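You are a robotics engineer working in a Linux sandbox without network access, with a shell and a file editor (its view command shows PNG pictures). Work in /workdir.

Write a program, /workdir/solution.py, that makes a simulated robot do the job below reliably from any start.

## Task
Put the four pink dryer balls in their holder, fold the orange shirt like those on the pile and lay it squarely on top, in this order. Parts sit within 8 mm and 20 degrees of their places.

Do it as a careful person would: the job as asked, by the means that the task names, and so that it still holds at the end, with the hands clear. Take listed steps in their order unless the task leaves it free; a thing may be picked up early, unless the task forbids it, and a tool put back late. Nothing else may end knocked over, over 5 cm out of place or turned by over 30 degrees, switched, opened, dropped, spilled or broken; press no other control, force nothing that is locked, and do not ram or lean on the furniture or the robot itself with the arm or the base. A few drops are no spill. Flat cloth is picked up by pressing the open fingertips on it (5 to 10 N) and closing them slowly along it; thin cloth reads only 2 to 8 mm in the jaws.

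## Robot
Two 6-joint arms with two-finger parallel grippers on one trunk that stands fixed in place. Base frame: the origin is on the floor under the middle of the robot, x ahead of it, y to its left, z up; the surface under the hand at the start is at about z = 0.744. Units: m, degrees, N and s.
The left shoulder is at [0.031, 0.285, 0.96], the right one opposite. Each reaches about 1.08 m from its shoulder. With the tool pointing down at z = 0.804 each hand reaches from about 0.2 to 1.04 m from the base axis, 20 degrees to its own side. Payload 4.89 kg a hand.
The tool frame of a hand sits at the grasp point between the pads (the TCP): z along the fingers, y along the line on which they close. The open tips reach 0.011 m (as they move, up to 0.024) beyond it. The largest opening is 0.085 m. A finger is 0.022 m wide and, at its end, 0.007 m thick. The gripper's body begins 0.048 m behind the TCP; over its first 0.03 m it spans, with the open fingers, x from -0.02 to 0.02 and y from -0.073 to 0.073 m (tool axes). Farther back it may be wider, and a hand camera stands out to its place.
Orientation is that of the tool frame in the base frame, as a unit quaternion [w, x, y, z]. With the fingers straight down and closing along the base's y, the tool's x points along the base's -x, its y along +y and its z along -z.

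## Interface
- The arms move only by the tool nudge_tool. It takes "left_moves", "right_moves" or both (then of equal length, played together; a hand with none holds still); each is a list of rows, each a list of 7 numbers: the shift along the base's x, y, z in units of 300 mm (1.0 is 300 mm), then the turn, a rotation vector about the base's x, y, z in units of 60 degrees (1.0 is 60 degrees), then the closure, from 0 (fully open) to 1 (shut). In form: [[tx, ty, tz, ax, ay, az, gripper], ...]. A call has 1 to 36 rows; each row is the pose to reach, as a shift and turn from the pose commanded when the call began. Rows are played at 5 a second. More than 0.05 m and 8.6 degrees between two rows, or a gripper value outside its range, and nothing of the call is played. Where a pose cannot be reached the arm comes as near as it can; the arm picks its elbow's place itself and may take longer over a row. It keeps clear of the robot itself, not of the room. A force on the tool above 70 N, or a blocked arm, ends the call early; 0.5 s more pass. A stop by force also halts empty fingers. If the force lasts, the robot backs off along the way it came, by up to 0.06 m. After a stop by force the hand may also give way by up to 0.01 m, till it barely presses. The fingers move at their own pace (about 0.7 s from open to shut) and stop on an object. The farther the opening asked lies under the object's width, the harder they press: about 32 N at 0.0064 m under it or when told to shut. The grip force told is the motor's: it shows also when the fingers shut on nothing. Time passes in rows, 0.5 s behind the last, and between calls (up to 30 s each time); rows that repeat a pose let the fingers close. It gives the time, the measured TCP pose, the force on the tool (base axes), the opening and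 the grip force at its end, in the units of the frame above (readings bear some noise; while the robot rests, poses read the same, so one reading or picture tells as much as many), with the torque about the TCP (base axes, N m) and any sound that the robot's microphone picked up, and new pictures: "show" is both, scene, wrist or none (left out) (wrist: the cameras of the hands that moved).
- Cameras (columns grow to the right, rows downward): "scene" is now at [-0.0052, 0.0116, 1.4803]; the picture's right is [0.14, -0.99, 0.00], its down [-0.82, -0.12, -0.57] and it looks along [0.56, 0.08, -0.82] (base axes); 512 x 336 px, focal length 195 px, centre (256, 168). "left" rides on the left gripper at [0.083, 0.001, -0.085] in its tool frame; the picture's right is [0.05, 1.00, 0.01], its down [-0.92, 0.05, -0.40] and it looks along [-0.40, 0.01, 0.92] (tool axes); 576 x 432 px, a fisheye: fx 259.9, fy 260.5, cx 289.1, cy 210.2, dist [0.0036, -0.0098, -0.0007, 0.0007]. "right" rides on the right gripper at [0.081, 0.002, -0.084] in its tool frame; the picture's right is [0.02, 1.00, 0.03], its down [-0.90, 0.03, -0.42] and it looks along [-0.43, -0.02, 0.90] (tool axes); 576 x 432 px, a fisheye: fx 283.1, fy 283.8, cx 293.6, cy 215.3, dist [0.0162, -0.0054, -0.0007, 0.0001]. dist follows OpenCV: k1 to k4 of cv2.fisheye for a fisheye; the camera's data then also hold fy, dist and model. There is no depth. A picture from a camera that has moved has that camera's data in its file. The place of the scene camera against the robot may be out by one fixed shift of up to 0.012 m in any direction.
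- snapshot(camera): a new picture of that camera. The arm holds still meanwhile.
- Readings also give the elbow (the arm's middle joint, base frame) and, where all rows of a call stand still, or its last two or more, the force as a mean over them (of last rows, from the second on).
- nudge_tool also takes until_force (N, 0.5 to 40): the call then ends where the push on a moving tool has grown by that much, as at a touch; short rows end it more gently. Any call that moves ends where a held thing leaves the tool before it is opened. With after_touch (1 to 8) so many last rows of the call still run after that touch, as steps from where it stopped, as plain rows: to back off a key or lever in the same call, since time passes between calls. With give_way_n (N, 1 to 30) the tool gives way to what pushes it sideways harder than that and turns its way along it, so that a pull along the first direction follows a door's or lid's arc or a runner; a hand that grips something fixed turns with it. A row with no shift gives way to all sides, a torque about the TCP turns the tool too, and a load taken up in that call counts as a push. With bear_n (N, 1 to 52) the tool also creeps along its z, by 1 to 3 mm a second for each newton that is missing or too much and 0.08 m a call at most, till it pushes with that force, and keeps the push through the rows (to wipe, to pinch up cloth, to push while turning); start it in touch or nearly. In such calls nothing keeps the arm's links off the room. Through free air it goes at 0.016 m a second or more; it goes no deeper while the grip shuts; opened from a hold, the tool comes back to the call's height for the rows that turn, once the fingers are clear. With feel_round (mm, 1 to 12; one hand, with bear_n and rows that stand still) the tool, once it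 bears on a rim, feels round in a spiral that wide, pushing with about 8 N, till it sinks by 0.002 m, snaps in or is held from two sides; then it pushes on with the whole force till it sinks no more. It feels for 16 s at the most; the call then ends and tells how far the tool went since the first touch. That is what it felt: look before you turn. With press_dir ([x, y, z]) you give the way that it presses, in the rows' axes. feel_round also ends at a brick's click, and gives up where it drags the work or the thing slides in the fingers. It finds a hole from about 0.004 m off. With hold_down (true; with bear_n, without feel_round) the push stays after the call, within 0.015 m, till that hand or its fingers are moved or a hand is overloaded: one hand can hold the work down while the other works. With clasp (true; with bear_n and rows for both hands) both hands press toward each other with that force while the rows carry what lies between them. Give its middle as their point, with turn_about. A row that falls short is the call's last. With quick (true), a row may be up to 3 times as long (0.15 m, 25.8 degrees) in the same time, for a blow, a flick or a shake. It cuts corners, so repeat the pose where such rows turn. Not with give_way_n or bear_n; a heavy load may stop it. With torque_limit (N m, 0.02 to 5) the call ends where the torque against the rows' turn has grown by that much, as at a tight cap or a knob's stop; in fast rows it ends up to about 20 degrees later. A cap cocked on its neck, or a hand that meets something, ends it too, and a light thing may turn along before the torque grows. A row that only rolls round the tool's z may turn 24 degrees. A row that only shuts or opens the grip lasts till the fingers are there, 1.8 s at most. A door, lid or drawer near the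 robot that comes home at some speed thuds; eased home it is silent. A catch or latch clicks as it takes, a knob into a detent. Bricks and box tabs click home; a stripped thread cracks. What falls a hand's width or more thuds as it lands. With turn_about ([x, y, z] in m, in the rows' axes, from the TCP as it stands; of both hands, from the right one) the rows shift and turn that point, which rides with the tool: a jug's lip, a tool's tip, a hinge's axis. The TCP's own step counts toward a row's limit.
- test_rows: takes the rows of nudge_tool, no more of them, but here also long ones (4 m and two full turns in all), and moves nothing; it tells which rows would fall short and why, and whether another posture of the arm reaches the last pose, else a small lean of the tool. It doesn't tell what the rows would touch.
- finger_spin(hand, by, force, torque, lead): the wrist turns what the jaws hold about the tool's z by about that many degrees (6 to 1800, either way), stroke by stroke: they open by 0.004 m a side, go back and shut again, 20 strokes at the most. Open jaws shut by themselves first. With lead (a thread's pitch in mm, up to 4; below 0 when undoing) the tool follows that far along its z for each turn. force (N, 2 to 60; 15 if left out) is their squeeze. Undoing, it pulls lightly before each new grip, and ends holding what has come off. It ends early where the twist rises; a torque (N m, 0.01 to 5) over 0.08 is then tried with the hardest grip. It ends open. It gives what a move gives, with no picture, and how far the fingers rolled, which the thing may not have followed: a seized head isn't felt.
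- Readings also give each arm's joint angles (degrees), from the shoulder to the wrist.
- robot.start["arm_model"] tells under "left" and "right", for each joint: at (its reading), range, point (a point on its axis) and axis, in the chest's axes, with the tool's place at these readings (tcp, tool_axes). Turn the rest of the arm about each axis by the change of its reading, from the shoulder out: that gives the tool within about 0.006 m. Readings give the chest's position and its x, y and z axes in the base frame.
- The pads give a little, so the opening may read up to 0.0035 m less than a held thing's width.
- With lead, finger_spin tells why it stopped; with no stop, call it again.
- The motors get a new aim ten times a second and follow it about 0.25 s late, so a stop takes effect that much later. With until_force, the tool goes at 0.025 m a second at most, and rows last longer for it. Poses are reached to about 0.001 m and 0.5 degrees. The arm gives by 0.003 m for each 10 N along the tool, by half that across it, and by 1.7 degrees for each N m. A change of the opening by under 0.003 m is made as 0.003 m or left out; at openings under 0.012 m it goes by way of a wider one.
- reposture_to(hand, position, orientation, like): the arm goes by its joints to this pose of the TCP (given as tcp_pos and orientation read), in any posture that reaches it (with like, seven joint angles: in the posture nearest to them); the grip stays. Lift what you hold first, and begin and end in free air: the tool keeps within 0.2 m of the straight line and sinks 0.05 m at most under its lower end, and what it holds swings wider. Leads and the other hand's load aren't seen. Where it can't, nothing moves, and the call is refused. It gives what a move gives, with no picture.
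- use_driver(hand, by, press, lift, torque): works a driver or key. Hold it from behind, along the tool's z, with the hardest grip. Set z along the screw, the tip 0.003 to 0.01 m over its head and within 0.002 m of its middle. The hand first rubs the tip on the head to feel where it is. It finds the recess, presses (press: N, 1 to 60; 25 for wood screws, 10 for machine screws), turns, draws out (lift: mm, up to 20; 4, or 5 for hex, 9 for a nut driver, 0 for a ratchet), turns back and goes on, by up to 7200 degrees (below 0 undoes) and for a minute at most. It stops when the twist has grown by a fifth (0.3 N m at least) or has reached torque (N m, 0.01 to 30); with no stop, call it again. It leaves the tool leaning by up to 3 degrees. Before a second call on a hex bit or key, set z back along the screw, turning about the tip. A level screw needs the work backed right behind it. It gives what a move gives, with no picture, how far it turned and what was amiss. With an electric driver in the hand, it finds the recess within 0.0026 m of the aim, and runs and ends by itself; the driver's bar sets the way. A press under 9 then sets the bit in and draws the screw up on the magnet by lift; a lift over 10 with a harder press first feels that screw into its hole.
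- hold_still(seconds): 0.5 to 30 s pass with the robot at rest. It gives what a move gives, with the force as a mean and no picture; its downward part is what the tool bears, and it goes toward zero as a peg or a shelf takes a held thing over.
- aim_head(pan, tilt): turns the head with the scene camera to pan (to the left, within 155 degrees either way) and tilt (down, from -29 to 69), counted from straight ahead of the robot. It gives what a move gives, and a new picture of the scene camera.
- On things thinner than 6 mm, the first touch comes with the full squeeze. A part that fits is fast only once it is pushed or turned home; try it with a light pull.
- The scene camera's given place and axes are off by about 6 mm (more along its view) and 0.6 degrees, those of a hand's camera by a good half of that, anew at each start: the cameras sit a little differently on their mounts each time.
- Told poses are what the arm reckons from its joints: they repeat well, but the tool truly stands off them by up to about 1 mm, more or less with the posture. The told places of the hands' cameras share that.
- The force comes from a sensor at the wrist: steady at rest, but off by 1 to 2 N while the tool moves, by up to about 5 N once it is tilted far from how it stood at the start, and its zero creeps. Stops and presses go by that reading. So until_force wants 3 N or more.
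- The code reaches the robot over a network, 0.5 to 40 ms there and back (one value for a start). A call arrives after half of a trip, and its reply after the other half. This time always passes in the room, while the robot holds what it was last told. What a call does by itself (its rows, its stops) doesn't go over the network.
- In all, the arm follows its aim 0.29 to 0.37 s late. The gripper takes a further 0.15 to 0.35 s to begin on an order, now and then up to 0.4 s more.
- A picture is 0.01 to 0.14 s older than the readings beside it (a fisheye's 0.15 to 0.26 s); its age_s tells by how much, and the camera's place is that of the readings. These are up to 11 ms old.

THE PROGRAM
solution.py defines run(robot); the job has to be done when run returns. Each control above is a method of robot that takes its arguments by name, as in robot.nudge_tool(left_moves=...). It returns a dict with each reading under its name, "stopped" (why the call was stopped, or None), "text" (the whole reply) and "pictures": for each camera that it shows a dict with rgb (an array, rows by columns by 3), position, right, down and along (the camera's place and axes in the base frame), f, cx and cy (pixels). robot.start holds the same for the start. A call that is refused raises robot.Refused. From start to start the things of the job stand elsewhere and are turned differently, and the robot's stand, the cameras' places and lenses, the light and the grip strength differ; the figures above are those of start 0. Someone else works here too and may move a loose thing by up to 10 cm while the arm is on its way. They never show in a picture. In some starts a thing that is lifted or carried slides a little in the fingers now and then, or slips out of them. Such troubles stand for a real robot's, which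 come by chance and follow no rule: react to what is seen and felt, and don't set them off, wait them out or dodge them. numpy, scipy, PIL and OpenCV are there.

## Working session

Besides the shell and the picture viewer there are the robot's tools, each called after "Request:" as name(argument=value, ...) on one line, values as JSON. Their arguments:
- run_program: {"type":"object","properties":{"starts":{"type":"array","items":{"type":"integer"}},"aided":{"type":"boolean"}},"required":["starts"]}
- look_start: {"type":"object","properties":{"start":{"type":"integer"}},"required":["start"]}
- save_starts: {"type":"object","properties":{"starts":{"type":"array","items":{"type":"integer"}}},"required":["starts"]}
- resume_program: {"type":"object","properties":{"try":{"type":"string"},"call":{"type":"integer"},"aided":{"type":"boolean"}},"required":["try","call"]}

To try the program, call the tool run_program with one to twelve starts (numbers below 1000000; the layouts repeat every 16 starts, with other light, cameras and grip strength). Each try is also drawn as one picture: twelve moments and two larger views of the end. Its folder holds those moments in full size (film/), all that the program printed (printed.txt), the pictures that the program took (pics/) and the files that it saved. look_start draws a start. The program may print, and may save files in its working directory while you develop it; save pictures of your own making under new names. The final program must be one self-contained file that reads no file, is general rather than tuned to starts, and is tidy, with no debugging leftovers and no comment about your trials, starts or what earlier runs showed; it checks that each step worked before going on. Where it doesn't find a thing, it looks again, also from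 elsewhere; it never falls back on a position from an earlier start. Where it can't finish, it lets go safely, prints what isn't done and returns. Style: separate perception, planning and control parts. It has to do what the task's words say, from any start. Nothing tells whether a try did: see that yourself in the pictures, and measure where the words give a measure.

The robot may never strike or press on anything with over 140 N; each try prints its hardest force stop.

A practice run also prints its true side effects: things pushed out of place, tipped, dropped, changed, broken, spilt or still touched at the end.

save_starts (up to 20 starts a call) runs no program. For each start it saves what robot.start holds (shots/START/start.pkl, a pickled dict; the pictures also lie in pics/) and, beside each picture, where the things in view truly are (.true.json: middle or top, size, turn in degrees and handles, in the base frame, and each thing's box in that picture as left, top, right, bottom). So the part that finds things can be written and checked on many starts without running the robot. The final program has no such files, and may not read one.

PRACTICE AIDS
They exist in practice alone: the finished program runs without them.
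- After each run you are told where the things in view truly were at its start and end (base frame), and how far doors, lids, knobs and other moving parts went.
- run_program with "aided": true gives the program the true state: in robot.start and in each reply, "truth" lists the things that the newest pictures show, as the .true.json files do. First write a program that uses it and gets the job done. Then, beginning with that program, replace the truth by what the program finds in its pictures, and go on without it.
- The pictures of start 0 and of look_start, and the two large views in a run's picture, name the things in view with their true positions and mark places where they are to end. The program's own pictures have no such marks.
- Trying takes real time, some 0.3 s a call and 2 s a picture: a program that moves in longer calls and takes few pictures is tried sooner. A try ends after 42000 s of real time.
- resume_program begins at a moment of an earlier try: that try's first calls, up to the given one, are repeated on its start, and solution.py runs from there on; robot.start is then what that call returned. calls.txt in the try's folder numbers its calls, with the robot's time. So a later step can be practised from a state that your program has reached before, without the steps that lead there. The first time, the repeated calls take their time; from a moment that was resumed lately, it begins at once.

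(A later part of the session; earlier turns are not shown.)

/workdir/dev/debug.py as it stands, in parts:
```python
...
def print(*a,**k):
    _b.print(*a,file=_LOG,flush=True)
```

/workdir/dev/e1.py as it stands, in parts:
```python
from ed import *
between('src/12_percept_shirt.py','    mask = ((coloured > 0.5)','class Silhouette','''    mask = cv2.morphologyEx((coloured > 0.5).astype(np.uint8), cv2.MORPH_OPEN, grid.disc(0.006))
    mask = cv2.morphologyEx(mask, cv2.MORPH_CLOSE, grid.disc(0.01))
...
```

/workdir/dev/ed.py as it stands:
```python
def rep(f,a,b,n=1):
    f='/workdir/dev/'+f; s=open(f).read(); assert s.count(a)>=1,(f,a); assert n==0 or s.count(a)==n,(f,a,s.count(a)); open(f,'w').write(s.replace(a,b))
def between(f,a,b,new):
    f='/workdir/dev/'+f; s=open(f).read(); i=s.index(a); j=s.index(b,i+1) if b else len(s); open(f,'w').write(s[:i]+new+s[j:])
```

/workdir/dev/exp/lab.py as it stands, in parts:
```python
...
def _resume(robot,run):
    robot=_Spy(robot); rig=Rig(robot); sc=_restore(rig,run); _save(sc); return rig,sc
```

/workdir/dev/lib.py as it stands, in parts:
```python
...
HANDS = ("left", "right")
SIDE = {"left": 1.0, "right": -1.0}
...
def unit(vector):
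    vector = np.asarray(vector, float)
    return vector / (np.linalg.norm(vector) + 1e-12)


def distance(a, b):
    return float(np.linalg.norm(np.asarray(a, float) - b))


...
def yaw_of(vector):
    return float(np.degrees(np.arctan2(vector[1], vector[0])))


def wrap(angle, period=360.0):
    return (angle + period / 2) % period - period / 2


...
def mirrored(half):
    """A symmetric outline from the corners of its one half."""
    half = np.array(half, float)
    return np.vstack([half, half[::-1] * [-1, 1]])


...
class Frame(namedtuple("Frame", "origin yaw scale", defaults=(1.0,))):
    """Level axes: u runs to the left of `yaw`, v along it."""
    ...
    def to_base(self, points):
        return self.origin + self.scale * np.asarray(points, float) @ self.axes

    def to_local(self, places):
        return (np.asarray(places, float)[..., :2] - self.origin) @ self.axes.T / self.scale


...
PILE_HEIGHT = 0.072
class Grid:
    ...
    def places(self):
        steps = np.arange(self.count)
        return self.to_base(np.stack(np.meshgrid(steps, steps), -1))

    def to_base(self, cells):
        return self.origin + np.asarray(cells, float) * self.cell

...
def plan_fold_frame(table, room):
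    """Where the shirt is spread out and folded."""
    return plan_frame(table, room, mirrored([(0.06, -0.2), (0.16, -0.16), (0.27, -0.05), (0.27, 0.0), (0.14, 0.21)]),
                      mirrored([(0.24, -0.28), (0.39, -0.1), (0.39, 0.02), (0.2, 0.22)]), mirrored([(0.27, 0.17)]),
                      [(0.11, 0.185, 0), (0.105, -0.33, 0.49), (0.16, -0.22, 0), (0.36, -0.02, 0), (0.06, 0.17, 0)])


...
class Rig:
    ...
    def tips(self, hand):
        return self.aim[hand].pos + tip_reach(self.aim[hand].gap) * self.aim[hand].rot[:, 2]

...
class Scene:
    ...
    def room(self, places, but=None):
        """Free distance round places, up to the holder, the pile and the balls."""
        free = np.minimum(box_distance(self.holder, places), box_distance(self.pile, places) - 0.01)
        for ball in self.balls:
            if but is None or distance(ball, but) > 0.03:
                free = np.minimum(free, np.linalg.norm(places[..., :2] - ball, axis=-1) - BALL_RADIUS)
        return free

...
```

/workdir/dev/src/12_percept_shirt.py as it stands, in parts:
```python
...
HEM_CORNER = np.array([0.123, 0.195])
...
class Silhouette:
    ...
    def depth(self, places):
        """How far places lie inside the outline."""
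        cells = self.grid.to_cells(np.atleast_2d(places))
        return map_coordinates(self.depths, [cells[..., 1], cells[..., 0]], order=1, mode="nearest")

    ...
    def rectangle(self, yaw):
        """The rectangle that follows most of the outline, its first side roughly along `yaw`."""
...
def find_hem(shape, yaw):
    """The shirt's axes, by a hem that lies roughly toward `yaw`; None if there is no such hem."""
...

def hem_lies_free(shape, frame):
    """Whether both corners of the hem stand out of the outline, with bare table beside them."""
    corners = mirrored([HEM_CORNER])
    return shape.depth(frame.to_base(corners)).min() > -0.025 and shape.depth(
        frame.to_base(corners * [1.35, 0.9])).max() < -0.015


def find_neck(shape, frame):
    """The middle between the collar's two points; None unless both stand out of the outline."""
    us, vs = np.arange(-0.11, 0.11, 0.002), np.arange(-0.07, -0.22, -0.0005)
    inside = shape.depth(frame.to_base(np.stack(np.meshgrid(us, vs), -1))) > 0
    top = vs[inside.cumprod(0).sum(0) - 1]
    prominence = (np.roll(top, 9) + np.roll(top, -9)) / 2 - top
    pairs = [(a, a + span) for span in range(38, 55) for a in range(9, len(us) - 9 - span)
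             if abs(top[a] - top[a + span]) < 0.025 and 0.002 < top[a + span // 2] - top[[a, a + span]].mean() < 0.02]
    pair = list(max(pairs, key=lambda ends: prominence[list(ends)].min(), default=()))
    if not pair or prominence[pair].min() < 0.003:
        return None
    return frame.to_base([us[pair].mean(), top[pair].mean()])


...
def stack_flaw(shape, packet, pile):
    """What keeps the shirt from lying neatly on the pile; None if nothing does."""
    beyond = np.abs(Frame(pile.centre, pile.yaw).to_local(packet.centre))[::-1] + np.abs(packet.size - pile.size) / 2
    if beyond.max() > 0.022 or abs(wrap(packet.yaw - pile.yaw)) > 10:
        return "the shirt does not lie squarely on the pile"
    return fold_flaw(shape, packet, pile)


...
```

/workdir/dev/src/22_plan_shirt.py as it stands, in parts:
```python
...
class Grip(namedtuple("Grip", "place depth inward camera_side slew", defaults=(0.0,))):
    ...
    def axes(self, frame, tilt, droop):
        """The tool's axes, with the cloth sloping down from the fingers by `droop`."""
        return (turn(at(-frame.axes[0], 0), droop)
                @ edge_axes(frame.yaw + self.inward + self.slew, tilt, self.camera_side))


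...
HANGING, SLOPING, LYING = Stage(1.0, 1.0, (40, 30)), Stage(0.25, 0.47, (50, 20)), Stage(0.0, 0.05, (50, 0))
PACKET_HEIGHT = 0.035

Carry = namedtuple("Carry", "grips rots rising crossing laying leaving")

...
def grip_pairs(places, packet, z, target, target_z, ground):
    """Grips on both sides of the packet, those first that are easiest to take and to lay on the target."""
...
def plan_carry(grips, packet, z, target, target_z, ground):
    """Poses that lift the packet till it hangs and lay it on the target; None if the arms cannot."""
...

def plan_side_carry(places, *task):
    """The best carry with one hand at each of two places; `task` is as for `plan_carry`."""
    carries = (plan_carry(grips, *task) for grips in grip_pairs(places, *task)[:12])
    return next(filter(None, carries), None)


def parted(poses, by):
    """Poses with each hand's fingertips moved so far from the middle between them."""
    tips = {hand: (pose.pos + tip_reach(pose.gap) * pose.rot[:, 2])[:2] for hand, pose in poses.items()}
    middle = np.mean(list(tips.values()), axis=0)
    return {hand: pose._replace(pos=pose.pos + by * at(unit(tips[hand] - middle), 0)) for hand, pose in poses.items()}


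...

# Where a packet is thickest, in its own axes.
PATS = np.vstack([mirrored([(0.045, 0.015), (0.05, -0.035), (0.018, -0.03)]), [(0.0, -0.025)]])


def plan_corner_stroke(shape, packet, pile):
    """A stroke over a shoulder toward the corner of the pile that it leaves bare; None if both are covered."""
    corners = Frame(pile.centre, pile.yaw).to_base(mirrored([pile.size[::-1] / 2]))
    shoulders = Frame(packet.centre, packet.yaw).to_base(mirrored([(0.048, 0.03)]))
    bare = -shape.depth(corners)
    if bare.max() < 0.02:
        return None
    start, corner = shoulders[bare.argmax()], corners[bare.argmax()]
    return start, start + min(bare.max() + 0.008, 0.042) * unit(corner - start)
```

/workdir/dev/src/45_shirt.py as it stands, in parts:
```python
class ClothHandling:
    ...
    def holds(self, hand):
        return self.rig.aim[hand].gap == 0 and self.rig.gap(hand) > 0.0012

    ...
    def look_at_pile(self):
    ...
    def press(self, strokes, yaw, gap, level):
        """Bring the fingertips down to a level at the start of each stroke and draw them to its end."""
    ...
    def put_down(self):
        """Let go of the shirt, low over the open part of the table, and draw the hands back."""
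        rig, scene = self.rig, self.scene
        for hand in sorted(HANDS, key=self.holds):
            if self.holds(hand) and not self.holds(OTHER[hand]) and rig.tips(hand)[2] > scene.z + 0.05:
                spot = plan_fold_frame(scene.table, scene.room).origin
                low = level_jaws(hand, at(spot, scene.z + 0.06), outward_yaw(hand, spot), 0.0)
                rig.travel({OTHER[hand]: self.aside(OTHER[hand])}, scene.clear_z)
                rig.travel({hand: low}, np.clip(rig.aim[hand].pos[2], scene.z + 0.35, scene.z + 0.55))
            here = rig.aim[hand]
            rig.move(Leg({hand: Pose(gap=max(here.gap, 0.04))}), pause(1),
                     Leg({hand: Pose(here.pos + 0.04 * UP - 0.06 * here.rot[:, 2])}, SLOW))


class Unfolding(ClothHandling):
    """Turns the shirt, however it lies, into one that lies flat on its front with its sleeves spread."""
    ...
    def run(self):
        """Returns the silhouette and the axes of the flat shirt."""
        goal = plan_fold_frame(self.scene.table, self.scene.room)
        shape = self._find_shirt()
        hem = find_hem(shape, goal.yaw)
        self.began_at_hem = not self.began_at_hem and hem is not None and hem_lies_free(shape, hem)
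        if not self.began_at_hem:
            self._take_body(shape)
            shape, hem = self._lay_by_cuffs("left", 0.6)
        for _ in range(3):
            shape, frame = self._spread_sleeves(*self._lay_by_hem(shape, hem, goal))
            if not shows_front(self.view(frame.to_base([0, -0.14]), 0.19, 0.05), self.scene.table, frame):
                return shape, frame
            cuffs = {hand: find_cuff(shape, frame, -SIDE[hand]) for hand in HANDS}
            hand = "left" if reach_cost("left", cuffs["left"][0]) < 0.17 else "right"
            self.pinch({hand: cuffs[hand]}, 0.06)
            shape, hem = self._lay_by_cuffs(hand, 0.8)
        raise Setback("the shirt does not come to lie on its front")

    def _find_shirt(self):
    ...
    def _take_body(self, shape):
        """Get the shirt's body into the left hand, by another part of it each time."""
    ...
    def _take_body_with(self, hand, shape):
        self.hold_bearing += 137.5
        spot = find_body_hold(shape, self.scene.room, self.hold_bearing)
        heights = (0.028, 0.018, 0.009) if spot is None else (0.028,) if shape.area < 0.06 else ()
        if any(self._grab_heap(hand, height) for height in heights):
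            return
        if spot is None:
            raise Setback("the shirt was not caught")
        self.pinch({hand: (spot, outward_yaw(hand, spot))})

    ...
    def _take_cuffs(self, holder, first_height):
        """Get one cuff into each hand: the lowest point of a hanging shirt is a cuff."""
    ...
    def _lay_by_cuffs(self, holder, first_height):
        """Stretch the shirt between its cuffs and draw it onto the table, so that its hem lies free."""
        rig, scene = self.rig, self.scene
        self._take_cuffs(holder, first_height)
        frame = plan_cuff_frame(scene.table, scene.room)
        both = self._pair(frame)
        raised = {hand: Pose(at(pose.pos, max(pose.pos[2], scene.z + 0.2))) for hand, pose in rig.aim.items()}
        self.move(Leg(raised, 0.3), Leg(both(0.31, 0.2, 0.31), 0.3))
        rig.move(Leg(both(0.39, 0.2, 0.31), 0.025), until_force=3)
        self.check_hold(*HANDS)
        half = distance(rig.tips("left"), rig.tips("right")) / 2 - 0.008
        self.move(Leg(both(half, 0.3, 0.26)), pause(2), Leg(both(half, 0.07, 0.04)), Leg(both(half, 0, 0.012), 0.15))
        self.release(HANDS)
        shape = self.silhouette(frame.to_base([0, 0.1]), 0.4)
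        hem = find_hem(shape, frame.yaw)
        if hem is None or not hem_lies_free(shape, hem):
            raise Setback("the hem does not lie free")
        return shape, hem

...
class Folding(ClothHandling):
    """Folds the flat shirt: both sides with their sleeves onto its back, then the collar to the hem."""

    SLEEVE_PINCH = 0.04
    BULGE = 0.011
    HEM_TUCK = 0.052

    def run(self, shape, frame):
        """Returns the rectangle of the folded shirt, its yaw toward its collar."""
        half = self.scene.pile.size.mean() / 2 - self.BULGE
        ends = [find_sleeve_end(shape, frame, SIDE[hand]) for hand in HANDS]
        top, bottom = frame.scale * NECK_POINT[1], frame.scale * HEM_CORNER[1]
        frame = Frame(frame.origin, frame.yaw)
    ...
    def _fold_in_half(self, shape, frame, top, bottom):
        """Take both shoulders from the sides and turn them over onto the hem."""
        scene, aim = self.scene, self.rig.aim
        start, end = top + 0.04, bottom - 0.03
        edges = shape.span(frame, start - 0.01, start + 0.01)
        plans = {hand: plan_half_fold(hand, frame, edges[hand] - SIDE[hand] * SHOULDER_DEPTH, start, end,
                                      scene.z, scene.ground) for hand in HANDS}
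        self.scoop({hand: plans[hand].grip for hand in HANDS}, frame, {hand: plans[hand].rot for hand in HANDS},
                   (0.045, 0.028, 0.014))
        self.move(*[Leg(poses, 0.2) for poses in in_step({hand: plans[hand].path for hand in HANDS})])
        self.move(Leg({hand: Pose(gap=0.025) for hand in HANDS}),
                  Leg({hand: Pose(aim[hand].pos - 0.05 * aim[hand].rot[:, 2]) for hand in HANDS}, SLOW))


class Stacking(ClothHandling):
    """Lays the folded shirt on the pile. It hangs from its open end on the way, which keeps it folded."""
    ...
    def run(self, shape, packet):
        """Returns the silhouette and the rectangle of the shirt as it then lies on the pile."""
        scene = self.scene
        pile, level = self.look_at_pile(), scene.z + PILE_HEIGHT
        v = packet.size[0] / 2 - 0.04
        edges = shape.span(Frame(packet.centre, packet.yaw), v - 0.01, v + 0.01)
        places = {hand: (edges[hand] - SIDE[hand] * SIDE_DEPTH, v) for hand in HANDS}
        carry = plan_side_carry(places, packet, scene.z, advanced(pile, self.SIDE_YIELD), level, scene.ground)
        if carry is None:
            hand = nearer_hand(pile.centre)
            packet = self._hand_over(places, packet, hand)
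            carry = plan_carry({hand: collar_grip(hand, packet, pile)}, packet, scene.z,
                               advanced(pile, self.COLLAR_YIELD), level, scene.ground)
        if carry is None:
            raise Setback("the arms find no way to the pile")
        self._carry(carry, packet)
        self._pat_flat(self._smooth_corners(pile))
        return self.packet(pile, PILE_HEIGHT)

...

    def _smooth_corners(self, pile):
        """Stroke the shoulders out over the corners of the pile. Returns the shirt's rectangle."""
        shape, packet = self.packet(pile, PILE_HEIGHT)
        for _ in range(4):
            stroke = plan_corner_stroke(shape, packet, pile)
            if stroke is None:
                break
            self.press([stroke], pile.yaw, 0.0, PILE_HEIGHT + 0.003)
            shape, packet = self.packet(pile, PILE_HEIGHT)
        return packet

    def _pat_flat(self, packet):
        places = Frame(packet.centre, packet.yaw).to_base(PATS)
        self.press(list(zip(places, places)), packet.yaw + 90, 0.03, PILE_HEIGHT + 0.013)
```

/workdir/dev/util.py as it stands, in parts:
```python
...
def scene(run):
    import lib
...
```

```bash
cd /workdir/dev; python3 - <<'E'
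from ed import *
between('src/22_plan_shirt.py','def plan_side_carry(places','def parted(','''def plan_side_carry(places, packet, z, target, target_z, ground):
    """The best carry with one hand at each of two places; None if there is none."""
    for grips in grip_pairs(places, packet, z, target, target_z, ground)[:12]:
        drift = SLEW_DRIFT * sum(SIDE[hand] * (grip.slew / 60) ** 2 for hand, grip in grips.items())
        aim = target._replace(centre=Frame(target.centre, target.yaw).to_base([drift, 0]))
        carry = plan_carry(grips, packet, z, aim, target_z, ground)
        if carry is not None:
            return carry
    return None


''')
rep('src/22_plan_shirt.py','PACKET_HEIGHT = 0.035\n','PACKET_HEIGHT = 0.035\nSLEW_DRIFT = 0.014  # how far a packet hangs away from a hand whose fingers are fully slewed\n')
between('src/22_plan_shirt.py','# Where a packet is thickest',None,'''# Where a packet is thickest, in its own axes.
PATS = np.vstack([mirrored([(0.045, 0.015), (0.052, -0.04), (0.018, -0.042)]), [(0.0, -0.015)]])


def plan_centring_stroke(packet, pile):
    """A stroke on the packet's leading half that draws it to the pile's middle; None if it is there."""
    offset = distance(packet.centre, pile.centre)
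    if offset < 0.008:
        return None
    way = unit(pile.centre - packet.centre)
    start = packet.centre + 0.04 * way
    return start, start + min(1.4 * offset + 0.004, 0.03) * way
''')
between('src/45_shirt.py','    def _smooth_corners','    def _pat_flat','''    def _centre(self, pile):
        """Stroke the shirt to the middle of the pile. Returns its rectangle."""
        packet = self.packet(pile, PILE_HEIGHT)[1]
        for _ in range(3):
            stroke = plan_centring_stroke(packet, pile)
            if stroke is None:
                break
            self.press([stroke], yaw_of(stroke[1] - stroke[0]), 0.07, PILE_HEIGHT + 0.01)
            packet = self.packet(pile, PILE_HEIGHT)[1]
        return packet

''')
rep('src/45_shirt.py','self._pat_flat(self._smooth_corners(pile))','self._pat_flat(self._centre(pile))')
rep('src/45_shirt.py','BULGE = 0.011','BULGE = 0.012')
rep('src/45_shirt.py','start, end = top + 0.04, bottom - 0.03\n','start, end = top + 0.04, bottom - 0.035\n')
between('src/12_percept_shirt.py','    beyond = np.abs(Frame(pile.centre, pile.yaw).to_local(packet.centre))','        return "the shirt does not lie squarely','''    low, high = np.percentile(Frame(pile.centre, pile.yaw).to_local(shape.outline), (2, 98), axis=0)
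    overhang = np.array([-low, high]) - pile.size[::-1] / 2
    if overhang.max() > 0.024 or overhang.min() < -0.02 or abs(wrap(packet.yaw - pile.yaw)) > 10:
''')
E
cat build.py; cat t7.py; python3 build.py; time python3 t7.py 2>&1 | tail -40
```

```text
import glob,sys,os
os.chdir('/workdir/dev')
def lib(): return ''.join(open(f).read() for f in sorted(glob.glob('src/*.py')))
if __name__=='__main__':
    s=lib(); open('lib.py','w').write(s)
    if len(sys.argv)>1:
        if sys.argv[1]=='final': s=s.rstrip()+'\n'
        else:
            import time; s+=f'\n_DEADLINE={time.time()+60*float(os.environ.get("MIN",60))}\n'+open('debug.py').read()
            for a in sys.argv[1:]:
                if a!='dbg': s+='\n'+open(f'exp/{a}.py').read()
        compile(s,'s','exec'); open('../solution.py','w').write(s)
"kinematic dry run over the layouts, with the pictures of one good try moved along"
import sys,time,os; from util import *; import lib; from lib import *; from lay import layouts
from scipy.spatial.transform import Rotation as R
A='012_start29'; ref=scene(A); fs=[f for f in pk(A) if int(os.path.basename(f)[1:4])>73]
def rec(key,i=0): return pv([f for f in fs if key in pv(f)['who']][i])['pic']
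PIC={k:rec(*k) for k in [('_find_shirt',0),('_grab_heap',0),('_take_lowest',0),('_take_lowest',1),('silhouette<_lay_by_cuffs',0),('_flat',0),('_flat',1),('view<run',0),('silhouette<run',0),('silhouette<run',1),('packet',0)]}
def frames(sc):
    t=plan_trail(sc.table,sc.room,'left'); return dict(trail=Frame(t.start,yaw_of(t.end-t.start)),cuff=plan_cuff_frame(sc.table,sc.room),fold=plan_fold_frame(sc.table,sc.room))
RF=frames(ref); v=View(PIC['_find_shirt',0]); RF['heap']=Frame(Silhouette(v,ref.table,v.pos[:2],ref.z).places.mean(0),0)
v=View(PIC['packet',0]); b=Silhouette(v,ref.table,v.pos[:2],ref.z+.014).rectangle(RF['fold'].yaw); RF['box']=Frame(b.centre,b.yaw)
def moved(key,name,dz=0):
    p=dict(PIC[key]); a,b=RF[name],NF[name]; T=turn(UP,b.yaw-a.yaw)
    p['position']=T@(np.array(p['position'])-at(a.origin,ref.z))+at(b.origin,sc.z+dz)
    for k in('right','down','along'): p[k]=T@p[k]
    return p
def who():
    fr=sys._getframe(2); w=[]
    while fr: w.append(fr.f_code.co_name); fr=fr.f_back
    return [x for x in w if x not in('_play','move','travel','look','<listcomp>')]
class Mock:
    def __init__(s): s.p={h:[np.array([.45,.5*SIDE[h],1.1]),tool_axes(0),.085] for h in HANDS}; s.t=0; s.start=s.read(); s.n={}
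    def read(s):
        d={'t':s.t,'stopped':None,'text':'','pictures':{}}
        for h,(p,r,g) in s.p.items():
            q=R.from_matrix(r).as_quat(); d[h+'_tcp_pos']=list(p); d[h+'_orientation']=[q[3],*q[:3]]; d[h+'_finger_gap']=max(g,0.004)
        return d
    def nudge_tool(s,**k):
        p0={h:list(v) for h,v in s.p.items()}; hs=[h for h in HANDS if h+'_moves' in k]; n=len(k[hs[0]+'_moves']); worst={}
        for i in range(n):
            for h in hs:
                row=k[h+'_moves'][i]; s.p[h]=[p0[h][0]+0.3*np.array(row[:3]),R.from_rotvec(60*np.array(row[3:6]),degrees=True).as_matrix()@p0[h][1],(1-row[6])*.085]
                e=strain(h,Pose(*s.p[h]),lambda p,r:(sc.ground(p,r)-sc.z)*(sc.ground(p,r)<1.2)+sc.z)
                if e>max(.012,worst.get(h,(0,))[0]): worst[h]=(round(float(e),3),i,n,s.p[h][0].round(2).tolist(),np.round(posture(h,*s.p[h][:2])[:4],2).tolist())
            for h in hs:
                S=arm_spheres(h,Pose(*s.p[h])); e=(sc.table.depth_of(S)+S[:,3]-.72).max()
                if e>worst.get('W',(-.025,))[0]: worst['W']=(round(float(e),3),i,n)
            e=clash(*(arm_spheres(h,Pose(*s.p[h])) for h in HANDS))
            if e>max(.01,worst.get('X',(0,))[0]): worst['X']=(round(float(e),3),i,n)
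        if worst: print('    ','<'.join(who()[:2]),worst)
        s.t+=n*.2+.5; return s.read()
    def count(s,k): s.n[k]=s.n.get(k,-1)+1; return s.n[k]
    def snapshot(s,camera):
        w=who(); NF['heap']=Frame(sc.heap,0)
        if '_find_shirt' in w: p=moved(('_find_shirt',0),'heap')
        elif '_grab_heap' in w: p=moved(('_grab_heap',0),'heap')
        elif '_take_lowest_point' in w: p=moved(('_take_lowest',min(s.count('low'),1)),'trail')
        elif '_flat_shirt' in w: p=moved(('_flat',int('_spread_sleeves' in w)),'fold')
        elif 'silhouette' in w: p=moved(('silhouette<_lay_by_cuffs',0),'cuff') if '_lay_by_cuffs' in w else moved(('silhouette<run',min(s.count('st'),1)),'fold')
        elif 'packet' in w: p=moved(('packet',0),'box',NF['dz'])
        else: p=moved(('view<run',0),'fold')
        return {'pictures':{camera:p}}
    def aim_head(s,**k): d=s.read(); d['pictures']={'scene':PIC['_find_shirt',0]}; return d
_pk=ClothHandling.packet
def packet(self,near,level=0.): NF['box']=Frame(near.centre,near.yaw); NF['dz']=level; return _pk(self,near,level)
ClothHandling.packet=packet
lib.find_top_shirt=lambda *a:sc.pile; lib.hanging_length=lambda *a:.45 if m.count('hang')==0 else .7
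lib.fold_flaw=lib.stack_flaw=lambda *a:None; lib.shows_front=lambda *a:m.count('fr')==0; lib.sleeve_turned_under=lambda *a:m.count('un')<2; lib.PATIENCE=1
for s,sc in layouts().items():
    if sys.argv[1:] and str(s) not in sys.argv[1:]: continue
    sc.pile=sc.pile._replace(yaw=sc.pile.yaw+3.5); sc.heap=np.array([t for t in truth(s) if 'orange' in t['name']][0]['centre'][:2])
    NF=frames(sc); m=Mock(); rig=sc.rig=Rig(m); t0=time.time(); print(s)
    try: fold_and_stack(rig,sc)
    except Stuck as e: print('   STUCK',e)
0
1
2
3
4
5
6
7
8
9
10
11
12
13
14
15
     scoop<_carry {'right': (0.019, 11, 12, [0.83, 0.29, 0.78], [0.8, 153.84, 10.2, 44.05])}
     scoop<_carry {'right': (0.021, 1, 2, [0.83, 0.29, 0.78], [0.8, 153.44, 10.19, 44.05])}
     scoop<_carry {'right': (0.024, 1, 2, [0.83, 0.3, 0.77], [0.8, 152.05, 10.13, 44.11])}
     scoop<_carry {'right': (0.027, 1, 2, [0.83, 0.3, 0.77], [0.81, 151.21, 10.08, 44.17])}
     scoop<_carry {'right': (0.027, 0, 1, [0.83, 0.3, 0.77], [0.81, 151.21, 10.08, 44.17])}
     _carry<run {'right': (0.021, 0, 17, [0.83, 0.3, 0.78], [0.8, 154.1, 11.83, 44.74])}
real	2m4.836s
user	2m1.889s
sys	0m2.523s
```

```bash
cd /workdir/dev; python3 - <<'E'
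from ed import *
rep('src/45_shirt.py','''        self.began_at_hem = not self.began_at_hem and hem is not None and hem_lies_free(shape, hem)
''','''        self.began_at_hem = not self.began_at_hem and hem_lies_free(shape, hem, self.scene.room)
''')
rep('src/45_shirt.py','if hem is None or not hem_lies_free(shape, hem):','if not hem_lies_free(shape, hem, scene.room):')
between('src/12_percept_shirt.py','def hem_lies_free','def find_neck(','''def hem_lies_free(shape, frame, room):
    """Whether both corners of a hem stand out of the outline, with bare table beside them."""
    if frame is None:
        return False
    corners, beside = (frame.to_base(mirrored([HEM_CORNER * scale])) for scale in ((1, 1), (1.35, 0.9)))
    return (shape.depth(corners).min() > -0.025 and shape.depth(beside).max() < -0.015
            and room(corners).min() > 0 and room(shape.places.mean(0)) > 0.05)


''')
E
cat > exp/e26.py <<'E'
def _lab(robot):
    rig,sc=_resume(robot,'024_start68'); st=Stacking(rig,sc); pile=sc.pile
    st._pat_flat(st._centre(pile)); print('LOOK',stack_flaw(*st.packet(pile,PILE_HEIGHT),pile))
    un=Unfolding(rig,sc); un.put_down()
    shape=un._find_shirt(); goal=plan_fold_frame(sc.table,sc.room); hem=find_hem(shape,goal.yaw)
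    print('LOOK hem',hem,hem_lies_free(shape,hem,sc.room))
    un._take_body(shape); un._take_cuffs('left',0.6); un.put_down()
    print('LOOK',pile,st.look_at_pile())
E
cat exp/labrun.py; cat smoke.py; MIN=40 python3 build.py pre full lab labrun e26; python3 smoke.py
```

```text
def run(robot):
    import traceback
    try: _lab(robot)
    except Exception: print(traceback.format_exc())
import os,sys,pickle; os.makedirs('/tmp/x_start64',exist_ok=True); os.chdir('/tmp/x_start64')
class R:
    start=pickle.load(open('/workdir/shots/0/start.pkl','rb')); Refused=KeyError
    def nudge_tool(s,**k): sys.stdout.write('smoke ok\n'); sys.stdout.flush(); os._exit(0)
g={}; exec(open('/workdir/solution.py').read(),g); g['run'](R()); print('SMOKE FAILED',open('log.txt').read())
smoke ok
```

Request:
resume_program(try="024_start68", call=165, aided=true)

```text
start 68: the program ran to its end; ended at 406 s after 21 calls; force stops 0; side effects: none; picture: runs/026_start68/film.png
truly, at the start (base frame, m): ball holder middle [0.969, -0.306, 0.761], turned -117.0 degrees; dryer ball middle [0.683, -0.09, 0.773], turned -77.0 degrees; dryer ball middle [0.778, -0.166, 0.773], turned -97.0 degrees; dryer ball middle [0.918, -0.033, 0.773], turned 178.0 degrees; dryer ball middle [0.773, -0.071, 0.773], turned -17.0 degrees; orange toddler shirt middle [0.711, 0.249, 0.771], its own corners (two of the hem, then the upper outer ends) [[0.622, 0.24, 0.75], [0.634, 0.314, 0.751], [0.733, 0.333, 0.751], [0.766, 0.21, 0.749]], the middle of its top edge [0.776, 0.307, 0.764], 20% lying open; folded toddler shirt middle [0.669, -0.382, 0.808]; folded toddler shirt middle [0.674, -0.379, 0.783]; folded toddler shirt middle [0.666, -0.378, 0.76]
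truly, at the end (base frame, m): ball holder middle [0.968, -0.306, 0.761], turned -117.0 degrees; dryer ball middle [0.924, -0.318, 0.778], turned -79.0 degrees; dryer ball middle [1.012, -0.292, 0.777], turned -116.0 degrees; dryer ball middle [0.985, -0.348, 0.778], turned 175.0 degrees; dryer ball middle [0.952, -0.266, 0.778], turned -17.0 degrees; orange toddler shirt middle [0.653, -0.371, 0.827], its own corners (two of the hem, then the upper outer ends) [[0.699, -0.354, 0.83], [0.619, -0.388, 0.829], [0.635, -0.445, 0.827], [0.693, -0.399, 0.831]], the middle of its top edge [0.712, -0.435, 0.826], 24% lying open
```

```bash
cd /workdir/dev; cut -c1-230 ../runs/026_start68/log.txt; cat hm.py
```

```text
[1] view<packet<_centre rows=3 dt=1.3 t=356.4 real=1 l:[0.42,0.58,1.048] F[-0.4,0.5,-1.1] g85.3 r:[0.716,-0.387,1.017] F[-0.1,0.4,0.4] g84.8 
   > rectangle ((0.649,-0.390),(0.176,0.195),-57.905)
[3] press<_centre<_lab rows=18q dt=4.3 t=360.7 real=57 l:[0.42,0.58,1.048] F[-0.8,0.0,-0.9] g85.3 r:[0.703,-0.347,0.894] F[0.6,-0.4,0.1] g70.8 
[4] view<packet<_centre rows=6q dt=1.8 t=362.5 real=60 l:[0.42,0.58,1.048] F[-0.5,0.0,-0.5] g85.3 r:[0.717,-0.387,1.017] F[-0.3,0.1,0.0] g84.8 
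   > rectangle ((0.659,-0.381),(0.179,0.192),-55.955)
[6] press<_pat_flat<_lab rows=36q dt=8.1 t=370.6 real=127 l:[0.42,0.58,1.048] F[0.1,-0.3,-0.2] g85.3 r:[0.62,-0.357,0.893] F[0.1,-0.8,1.1] g29.6 
[7] press<_pat_flat<_lab rows=36 dt=7.8 t=378.4 real=208 l:[0.42,0.58,1.048] F[0.1,0.1,-0.2] g85.3 r:[0.65,-0.369,0.856] F[-0.4,-0.4,0.9] g29.6 
[8] press<_pat_flat<_lab rows=4 dt=1.4 t=379.8 real=225 l:[0.42,0.58,1.048] F[0.0,-0.1,-0.3] g85.3 r:[0.65,-0.369,0.904] F[0.0,0.0,0.8] g29.6 
[9] view<packet<_lab rows=6q dt=1.8 t=381.6 real=226 l:[0.42,0.58,1.048] F[0.1,-0.3,-0.4] g85.3 r:[0.717,-0.387,1.017] F[-0.2,-0.1,0.1] g85.3 
   > rectangle ((0.657,-0.381),(0.179,0.190),-56.784)
   > find_neckline (0.81252635,(-0.025,0.069))
   FLAW fold_flaw None size (0.179,0.190) pile (0.176,0.173) out 0.004 off (-0.007,-0.001) skew -3.478
   > find_neckline (0.81252635,(-0.025,0.069))
   FLAW stack_flaw None size (0.179,0.190) pile (0.176,0.173) out 0.004 off (-0.007,-0.001) skew -3.478
   > find_neckline (0.81252635,(-0.025,0.069))
   FLAW fold_flaw None size (0.179,0.190) pile (0.176,0.173) out 0.004 off (-0.007,-0.001) skew -3.478
   > find_neckline (0.81252635,(-0.025,0.069))
LOOK None
[11] put_down<_lab<run rows=8 dt=2.5 t=384.1 real=229 cpu=0.3 l:[0.42,0.58,1.148] F[0.1,0.4,-0.3] g85.3 
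[12] put_down<_lab<run rows=7 dt=2.0 t=386.1 real=230 r:[0.723,-0.388,1.116] F[0.3,-0.3,-0.6] g85.3 
[13] view<_find_shirt<_lab rows=4q dt=1.4 t=387.5 real=231 l:[0.42,0.58,1.048] F[-0.1,-0.8,-0.4] g85.3 r:[0.645,-0.383,1.083] F[0.6,0.3,0.6] g85.3 
   > plan_fold_frame ((0.736,0.146),-21.000,1.000)
LOOK hem Frame(origin=array([ 0.63926255, -0.32966953]), yaw=np.float64(-54.13126867539245), scale=np.float64(0.9069374186001313)) False
[15] _grab_heap<_take_body_with<_take_body rows=4 dt=2.1 t=389.6 real=233 cpu=0.6 l:[0.42,0.58,1.048] F[0.1,0.0,0.0] g85.3 r:[0.678,-0.384,0.999] F[0.4,-0.3,0.4] g85.3 
[17] _grab_heap<_take_body_with<_take_body rows=7 dt=3.3 t=392.9 real=250 r:[0.679,-0.384,0.869] F[0.2,0.0,-0.2] g0.0 
[18] _grab_heap<_take_body_with<_take_body rows=4q dt=1.4 t=394.3 real=258 l:[0.42,0.58,1.048] F[-0.4,-0.1,-0.6] g85.3 r:[0.653,-0.38,0.989] F[0.5,-0.1,0.7] g84.8 
[20] _grab_heap<_take_body_with<_take_body rows=7 dt=7.3 t=401.6 real=340 r:[0.654,-0.38,0.859] F[0.0,0.3,1.0] g1.7 
   > plan_fold_frame ((0.736,0.146),-21.000,1.000)
[21] _hang<_take_body<_lab rows=15q dt=4.1 t=405.7 real=360 cpu=0.5 l:[0.42,0.58,1.048] F[0.1,0.2,-0.2] g85.3 r:[0.719,0.136,1.372] F[-0.9,-0.7,1.4] g0.0 
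Traceback (most recent call last):
  File "solution.py", line 2286, in run
    try: _lab(robot)
         ~~~~^^^^^^^
  File "solution.py", line 2295, in _lab
    un._take_body(shape); un._take_cuffs('left',0.6); un.put_down()
    ~~~~~~~~~~~~~^^^^^^^
  File "solution.py", line 1866, in _take_body
    self._hang(Trail(0.0, "right", plan_fold_frame(scene.table, scene.room).origin, None), 0.6)
    ~~~~~~~~~~^^^^^^^^^^^^^^^^^^^^^^^^^^^^^^^^^^^^^^^^^^^^^^^^^^^^^^^^^^^^^^^^^^^^^^^^^^^^^^^^^
  File "solution.py", line 1917, in _hang
    self.check_hold(holder)
    ~~~~~~~~~~~~~~~^^^^^^^^
  File "solution.py", line 1719, in check_hold
    raise Setback("the shirt is not in the fingers")
<run_path>.Setback: the shirt is not in the fingers

"hm.py cols run[:tag,tag] ... : stereo height maps"
import cv2,sys; from util import *; from lib import *
def heights(d,long):
    F=Frame(*d['frame']); cell=.0012; L=.21 if long else .115
    U,V=np.meshgrid(np.arange(.115,-.115,-cell),np.arange(L,-L,-cell)); P=F.to_base(np.dstack([U,V]))
    vs=[View(p) for p in d['pics']]; hs=np.arange(-.002,.066,.0015); C=[];M=[]
    fe=[cv2.GaussianBlur(v.light,(0,0),.9)-cv2.GaussianBlur(v.light,(0,0),4) for v in vs]
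    fe=[f/np.sqrt(cv2.GaussianBlur(f*f,(0,0),4)+1e-4) for f in fe]; og=[v.colour('orange') for v in vs]
    for h in hs:
        S=np.array([v.sample(f,P,d['z']+h) for v,f in zip(vs,fe)]); m=np.min([v.sample(o,P,d['z']+h) for v,o in zip(vs,og)],0)
        C.append(cv2.GaussianBlur(np.minimum(S.var(0),.6)+.3*(1-m),(0,0),3.5)); M.append(m)
    k=np.argmin(C,0); H=cv2.medianBlur(hs[k].astype(np.float32),5); m=np.take_along_axis(np.array(M),k[None],0)[0]>.5
    im=cv2.remap(vs[0].rgb,vs[0].project(np.dstack([P,d['z']+cv2.GaussianBlur(np.where(m,H,.012),(0,0),6)])).astype(np.float32),None,cv2.INTER_CUBIC)
    im=np.clip(im*(215/np.percentile(im[m][:,0],70)),0,255).astype(np.uint8)
    return H,m,im
if __name__=='__main__':
  ims=[]
  for a in sys.argv[2:]:
    r,*tags=a.split(':')
    for f in sorted(glob.glob(f"/workdir/runs/{r.replace('s','_start') if 's' in r else r+'_*'}/st*.pkl")):
        d=pv(f)
        if tags and d['tag'] not in tags[0].split(','): continue
        H,m,im=heights(d,d['tag'][:4] in('flat','side','tuck','stri'))
        col=cv2.applyColorMap(np.clip(np.floor(H/.005)*.005/.055*255,0,255).astype(np.uint8),cv2.COLORMAP_TURBO)[...,::-1]*m[...,None]
        h=H[cv2.erode(m.astype(np.uint8),np.ones((7,7)))>0]*1000; t=d['truth']
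        s=f"{np.percentile(h,10):.0f}/{np.median(h):.0f}/{np.percentile(h,90):.0f} sd{h.std():.1f}"
        ims.append(np.vstack([label(im,f.split('/')[3].replace('_start','s')+' '+d['tag']+(f" {1000*(t['top_z']-d['z']):.0f}" if t else '')),label(col,s)]))
  grid(ims,int(sys.argv[1]))
```

View /workdir/runs/026_start68/film.png

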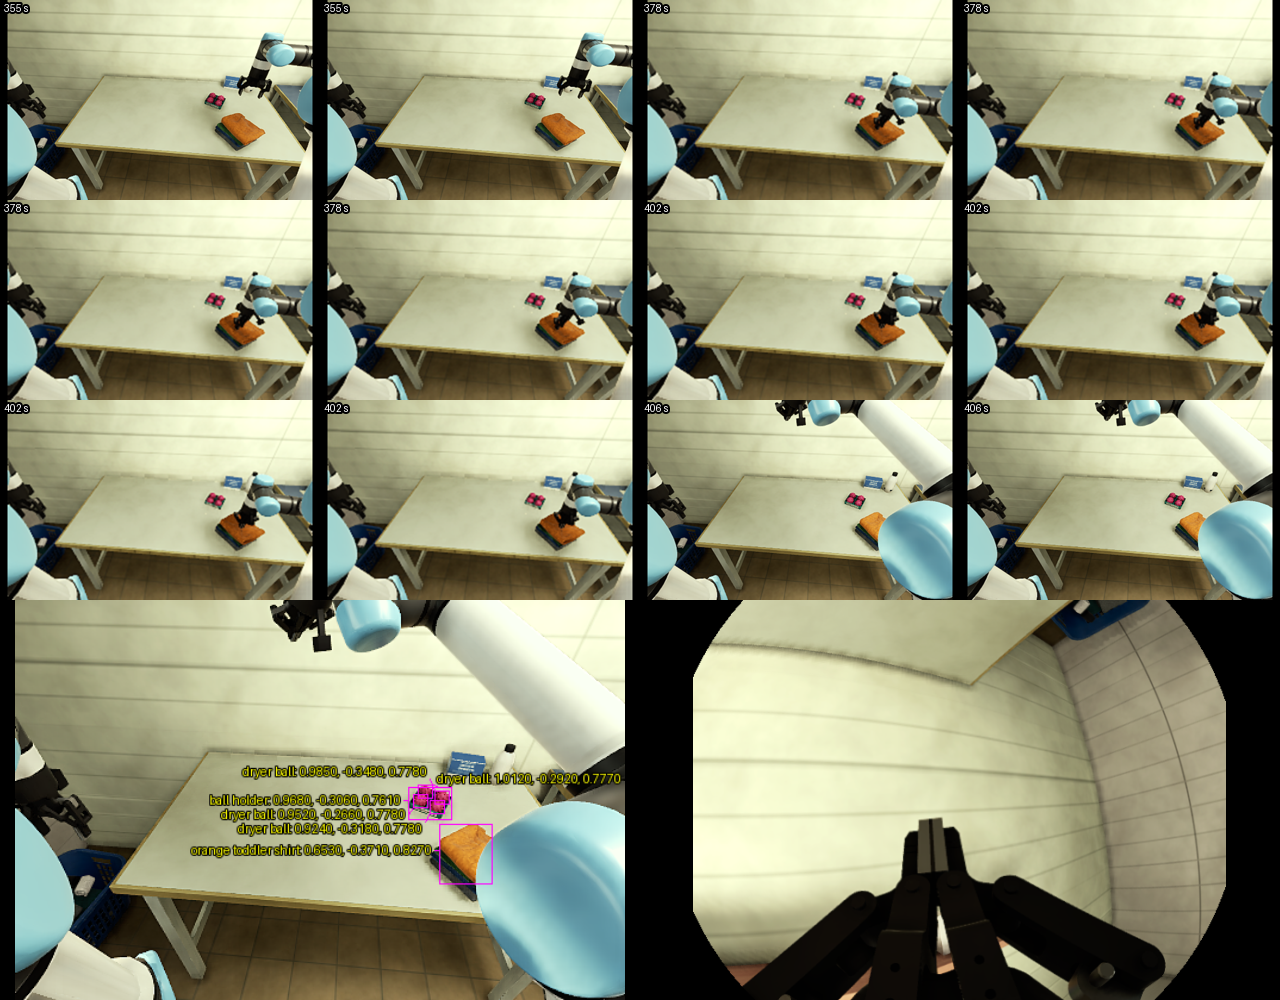

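```bash
cd /workdir/dev; python3 - <<'E'
from ed import *
rep('src/45_shirt.py','heights = (0.028, 0.018, 0.009) if spot is None','heights = (0.009, 0.003) if spot is None')
E
cat > exp/e26.py <<'E'
def _lab(robot):
    rig,sc=_resume(robot,'024_start68'); st=Stacking(rig,sc); pile=sc.pile
    un=Unfolding(rig,sc); sc.heap=pile.centre
    shape=un._find_shirt()
    un._take_body(shape); un._take_cuffs('left',0.6); un.put_down()
    print('LOOK',pile,st.look_at_pile())
E
MIN=40 python3 build.py pre full lab labrun e26; python3 smoke.py
```

```text
smoke ok
```

Request:
resume_program(try="024_start68", call=165, aided=true)

```text
start 68: the program ran to its end; ended at 424 s after 33 calls; force stops 0; side effects: none; picture: runs/027_start68/film.png
truly, at the start (base frame, m): ball holder middle [0.969, -0.306, 0.761], turned -117.0 degrees; dryer ball middle [0.683, -0.09, 0.773], turned -77.0 degrees; dryer ball middle [0.778, -0.166, 0.773], turned -97.0 degrees; dryer ball middle [0.918, -0.033, 0.773], turned 178.0 degrees; dryer ball middle [0.773, -0.071, 0.773], turned -17.0 degrees; orange toddler shirt middle [0.711, 0.249, 0.771], its own corners (two of the hem, then the upper outer ends) [[0.622, 0.24, 0.75], [0.634, 0.314, 0.751], [0.733, 0.333, 0.751], [0.766, 0.21, 0.749]], the middle of its top edge [0.776, 0.307, 0.764], 20% lying open; folded toddler shirt middle [0.669, -0.382, 0.808]; folded toddler shirt middle [0.674, -0.379, 0.783]; folded toddler shirt middle [0.666, -0.378, 0.76]
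truly, at the end (base frame, m): ball holder middle [0.968, -0.306, 0.761], turned -117.0 degrees; dryer ball middle [0.924, -0.318, 0.778], turned -79.0 degrees; dryer ball middle [1.012, -0.292, 0.777], turned -116.0 degrees; dryer ball middle [0.985, -0.348, 0.778], turned 175.0 degrees; dryer ball middle [0.952, -0.266, 0.778], turned -17.0 degrees; orange toddler shirt middle [0.637, 0.384, 0.769], its own corners (two of the hem, then the upper outer ends) [[0.672, 0.121, 0.753], [0.709, 0.419, 0.753], [0.617, 0.503, 0.763], [0.599, 0.356, 0.749]], the middle of its top edge [0.581, 0.465, 0.754], 26% lying open; folded toddler shirt middle [0.668, -0.385, 0.804]; folded toddler shirt middle [0.674, -0.381, 0.781]; folded toddler shirt middle [0.666, -0.379, 0.759]
```

```bash
cd /workdir/dev; cut -c1-210 ../runs/027_start68/log.txt
```

```text
[1] view<_find_shirt<_lab rows=4 dt=1.5 t=356.6 real=1 l:[0.42,0.58,1.048] F[-0.7,-0.3,-1.1] g85.3 r:[0.653,-0.379,1.083] F[0.0,0.2,0.4] g84.8 
[3] _grab_heap<_take_body_with<_take_body rows=4q dt=1.5 t=358.1 real=3 l:[0.42,0.58,1.048] F[-0.5,0.2,-0.2] g85.3 r:[0.67,-0.392,0.98] F[0.4,-1.0,-0.5] g84.8 
[5] _grab_heap<_take_body_with<_take_body rows=6 dt=3.8 t=361.9 real=60 r:[0.669,-0.392,0.85] F[0.3,-0.4,1.3] g6.3 
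   > plan_fold_frame ((0.736,0.146),-21.000,1.000)
[6] _hang<_take_body<_lab rows=15q dt=4.1 t=366.0 real=137 cpu=0.5 l:[0.42,0.58,1.048] F[-0.2,-0.3,-0.1] g85.3 r:[0.719,0.136,1.373] F[-1.6,-1.1,0.3] g6.1 
[7] put_down<_take_body<_lab rows=8 dt=2.2 t=368.2 real=171 l:[0.42,0.58,1.148] F[-0.7,-0.2,-1.0] g85.3 
   > plan_fold_frame ((0.736,0.146),-21.000,1.000)
[8] put_down<_take_body<_lab rows=2q dt=1.5 t=369.7 real=190 cpu=0.5 l:[0.42,0.58,1.048] F[-0.2,0.2,0.1] g85.3 
[9] put_down<_take_body<_lab rows=7q dt=2.1 t=371.8 real=214 r:[0.735,0.146,0.832] F[-0.3,0.3,0.5] g6.1 
[10] put_down<_take_body<_lab rows=7 dt=2.4 t=374.2 real=235 r:[0.736,0.146,0.932] F[-0.4,0.0,-0.5] g39.9 
[11] view<_find_shirt<_take_body rows=12q dt=3.1 t=377.3 real=240 l:[0.724,0.145,1.083] F[-0.3,0.2,-0.8] g85.3 r:[0.42,-0.58,1.048] F[-0.3,-0.2,0.7] g85.3 
[13] _grab_heap<_take_body_with<_take_body rows=4q dt=1.5 t=378.8 real=241 l:[0.709,0.132,0.927] F[0.0,0.2,-0.3] g85.3 r:[0.42,-0.58,1.048] F[0.5,0.2,0.0] g85.3 
[15] _grab_heap<_take_body_with<_take_body rows=6 dt=5.0 t=383.8 real=328 l:[0.709,0.132,0.797] F[-0.2,0.5,1.8] g9.2 
[16] face<_take_cuffs<_lab rows=aim_head dt=1.1 t=384.9 real=350 
[17] _hang<_take_cuffs<_lab rows=11q dt=2.8 t=387.7 real=395 l:[0.649,0.067,1.374] F[0.9,-0.9,-2.5] g9.2 r:[0.42,-0.58,1.048] F[0.2,0.3,0.7] g85.3 
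   > hanging_length 0.296
[19] _take_lowest_point<_take_cuffs<_lab rows=15q dt=3.6 t=391.3 real=449 l:[0.649,0.484,0.842] F[-0.5,0.0,-0.4] g9.2 
[20] release<_take_lowest_point<_take_cuffs rows=4 dt=2.0 t=393.3 real=465 l:[0.649,0.484,0.902] F[-0.2,0.3,-0.5] g69.9 
[21] _take_lowest_point<_take_cuffs<_lab rows=6q dt=2.7 t=396.0 real=466 l:[0.706,0.15,0.933] F[-0.7,0.6,-0.3] g85.3 
[23] pinch<_take_lowest_point<_take_cuffs rows=15q dt=6.1 t=402.1 real=498 l:[0.64,0.179,0.773] F[0.0,0.0,-0.6] g4.4 r:[0.42,-0.58,1.048] F[-0.4,0.3,-0.1] g85.3 
[24] _hang<_take_cuffs<_lab rows=14q dt=3.5 t=405.6 real=538 l:[0.638,0.071,1.57] F[2.3,-1.1,-2.5] g4.4 r:[0.42,-0.58,1.048] F[-0.3,0.2,0.4] g85.3 
   > hanging_length 0.800
[26] _take_lowest_point<_take_cuffs<_lab rows=11q dt=2.8 t=408.4 real=566 l:[0.651,0.422,1.292] F[0.1,-0.4,-0.8] g4.4 
[27] _take_lowest_point<_take_cuffs<_lab rows=10q dt=2.6 t=411.0 real=592 r:[0.706,0.066,0.932] F[-0.4,-0.8,0.3] g85.3 
[29] pinch<_take_lowest_point<_take_cuffs rows=16q dt=4.5 t=415.5 real=639 r:[0.67,0.124,0.773] F[0.1,0.5,0.3] g4.0 
[30] put_down<_lab<run rows=8 dt=2.8 t=418.3 real=673 l:[0.621,0.423,1.392] F[0.5,0.2,-0.1] g40.3 
[31] put_down<_lab<run rows=7 dt=2.6 t=420.9 real=684 r:[0.67,0.124,0.873] F[0.5,0.5,0.0] g39.9 
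[32] view<look_at_pile<_lab rows=11q dt=2.9 t=423.8 real=687 l:[0.419,0.58,1.048] F[0.1,-0.7,-0.6] g85.3 r:[0.719,-0.388,0.984] F[-0.1,0.0,0.5] g85.3 
   > rectangle ((0.663,-0.382),(0.170,0.173),37.128)
   > find_top_shirt ((0.663,-0.382),(0.173,0.170),-52.872)
LOOK Box(centre=array([ 0.66337013, -0.37848158]), size=array([0.17593747, 0.17251151]), yaw=np.float64(-53.30591345983879)) Box(centre=array([ 0.66256489, -0.38163988]), size=array([0.17323203, 0.17002602]), y
```

View /workdir/runs/027_start68/film.png

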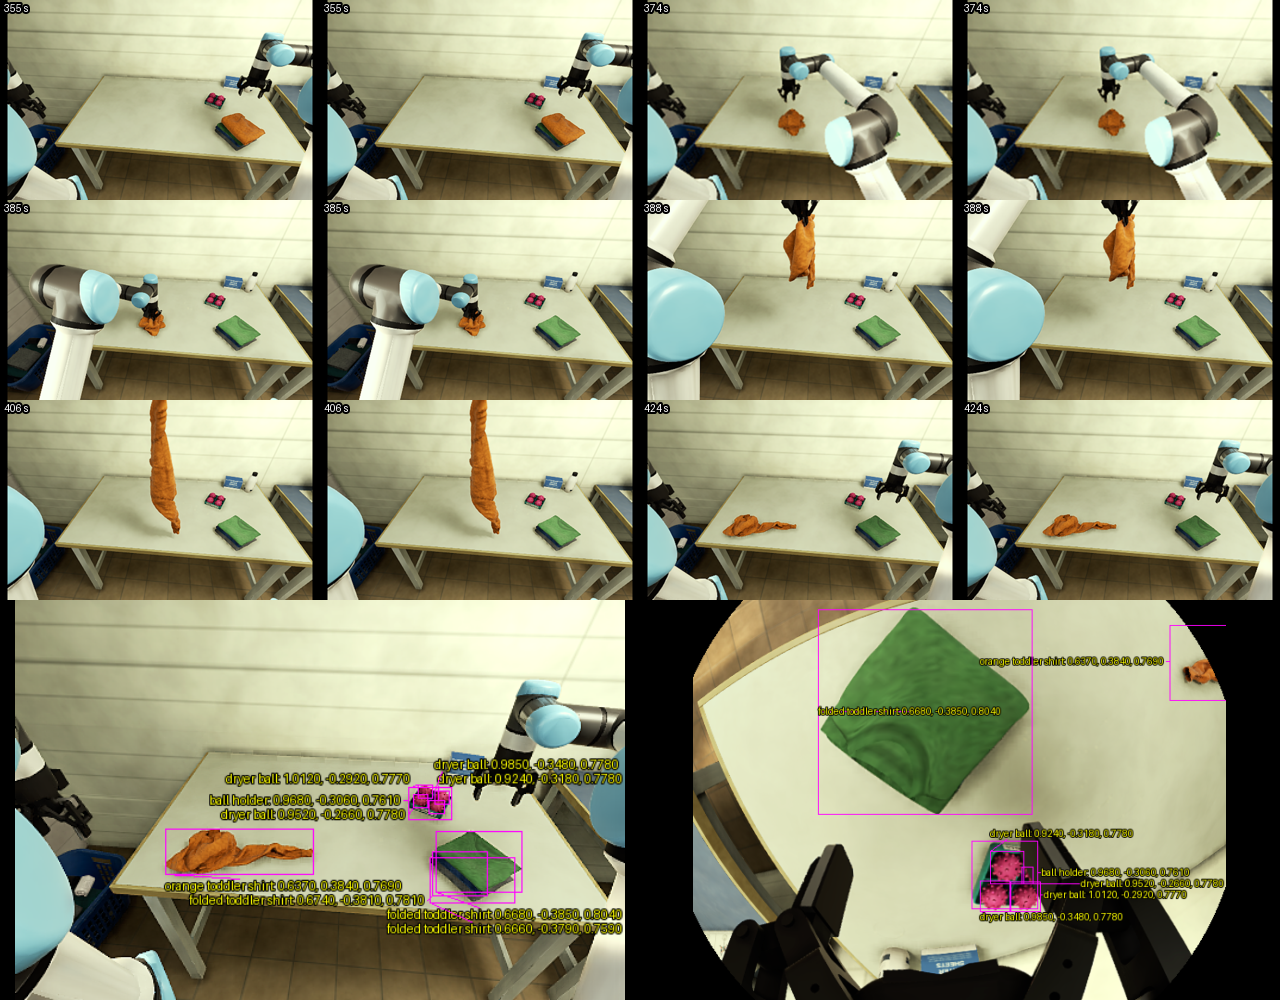

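```bash
cd /workdir/dev; python3 - <<'E'
from ed import *
rep('src/45_shirt.py','for hand in sorted(HANDS, key=self.holds):','for hand in sorted(HANDS, key=lambda hand: (self.holds(hand), rig.tips(hand)[2])):')
E
cp -r src src_028; MIN=130 python3 build.py pre lab full; python3 smoke.py
```

```text
smoke ok
```

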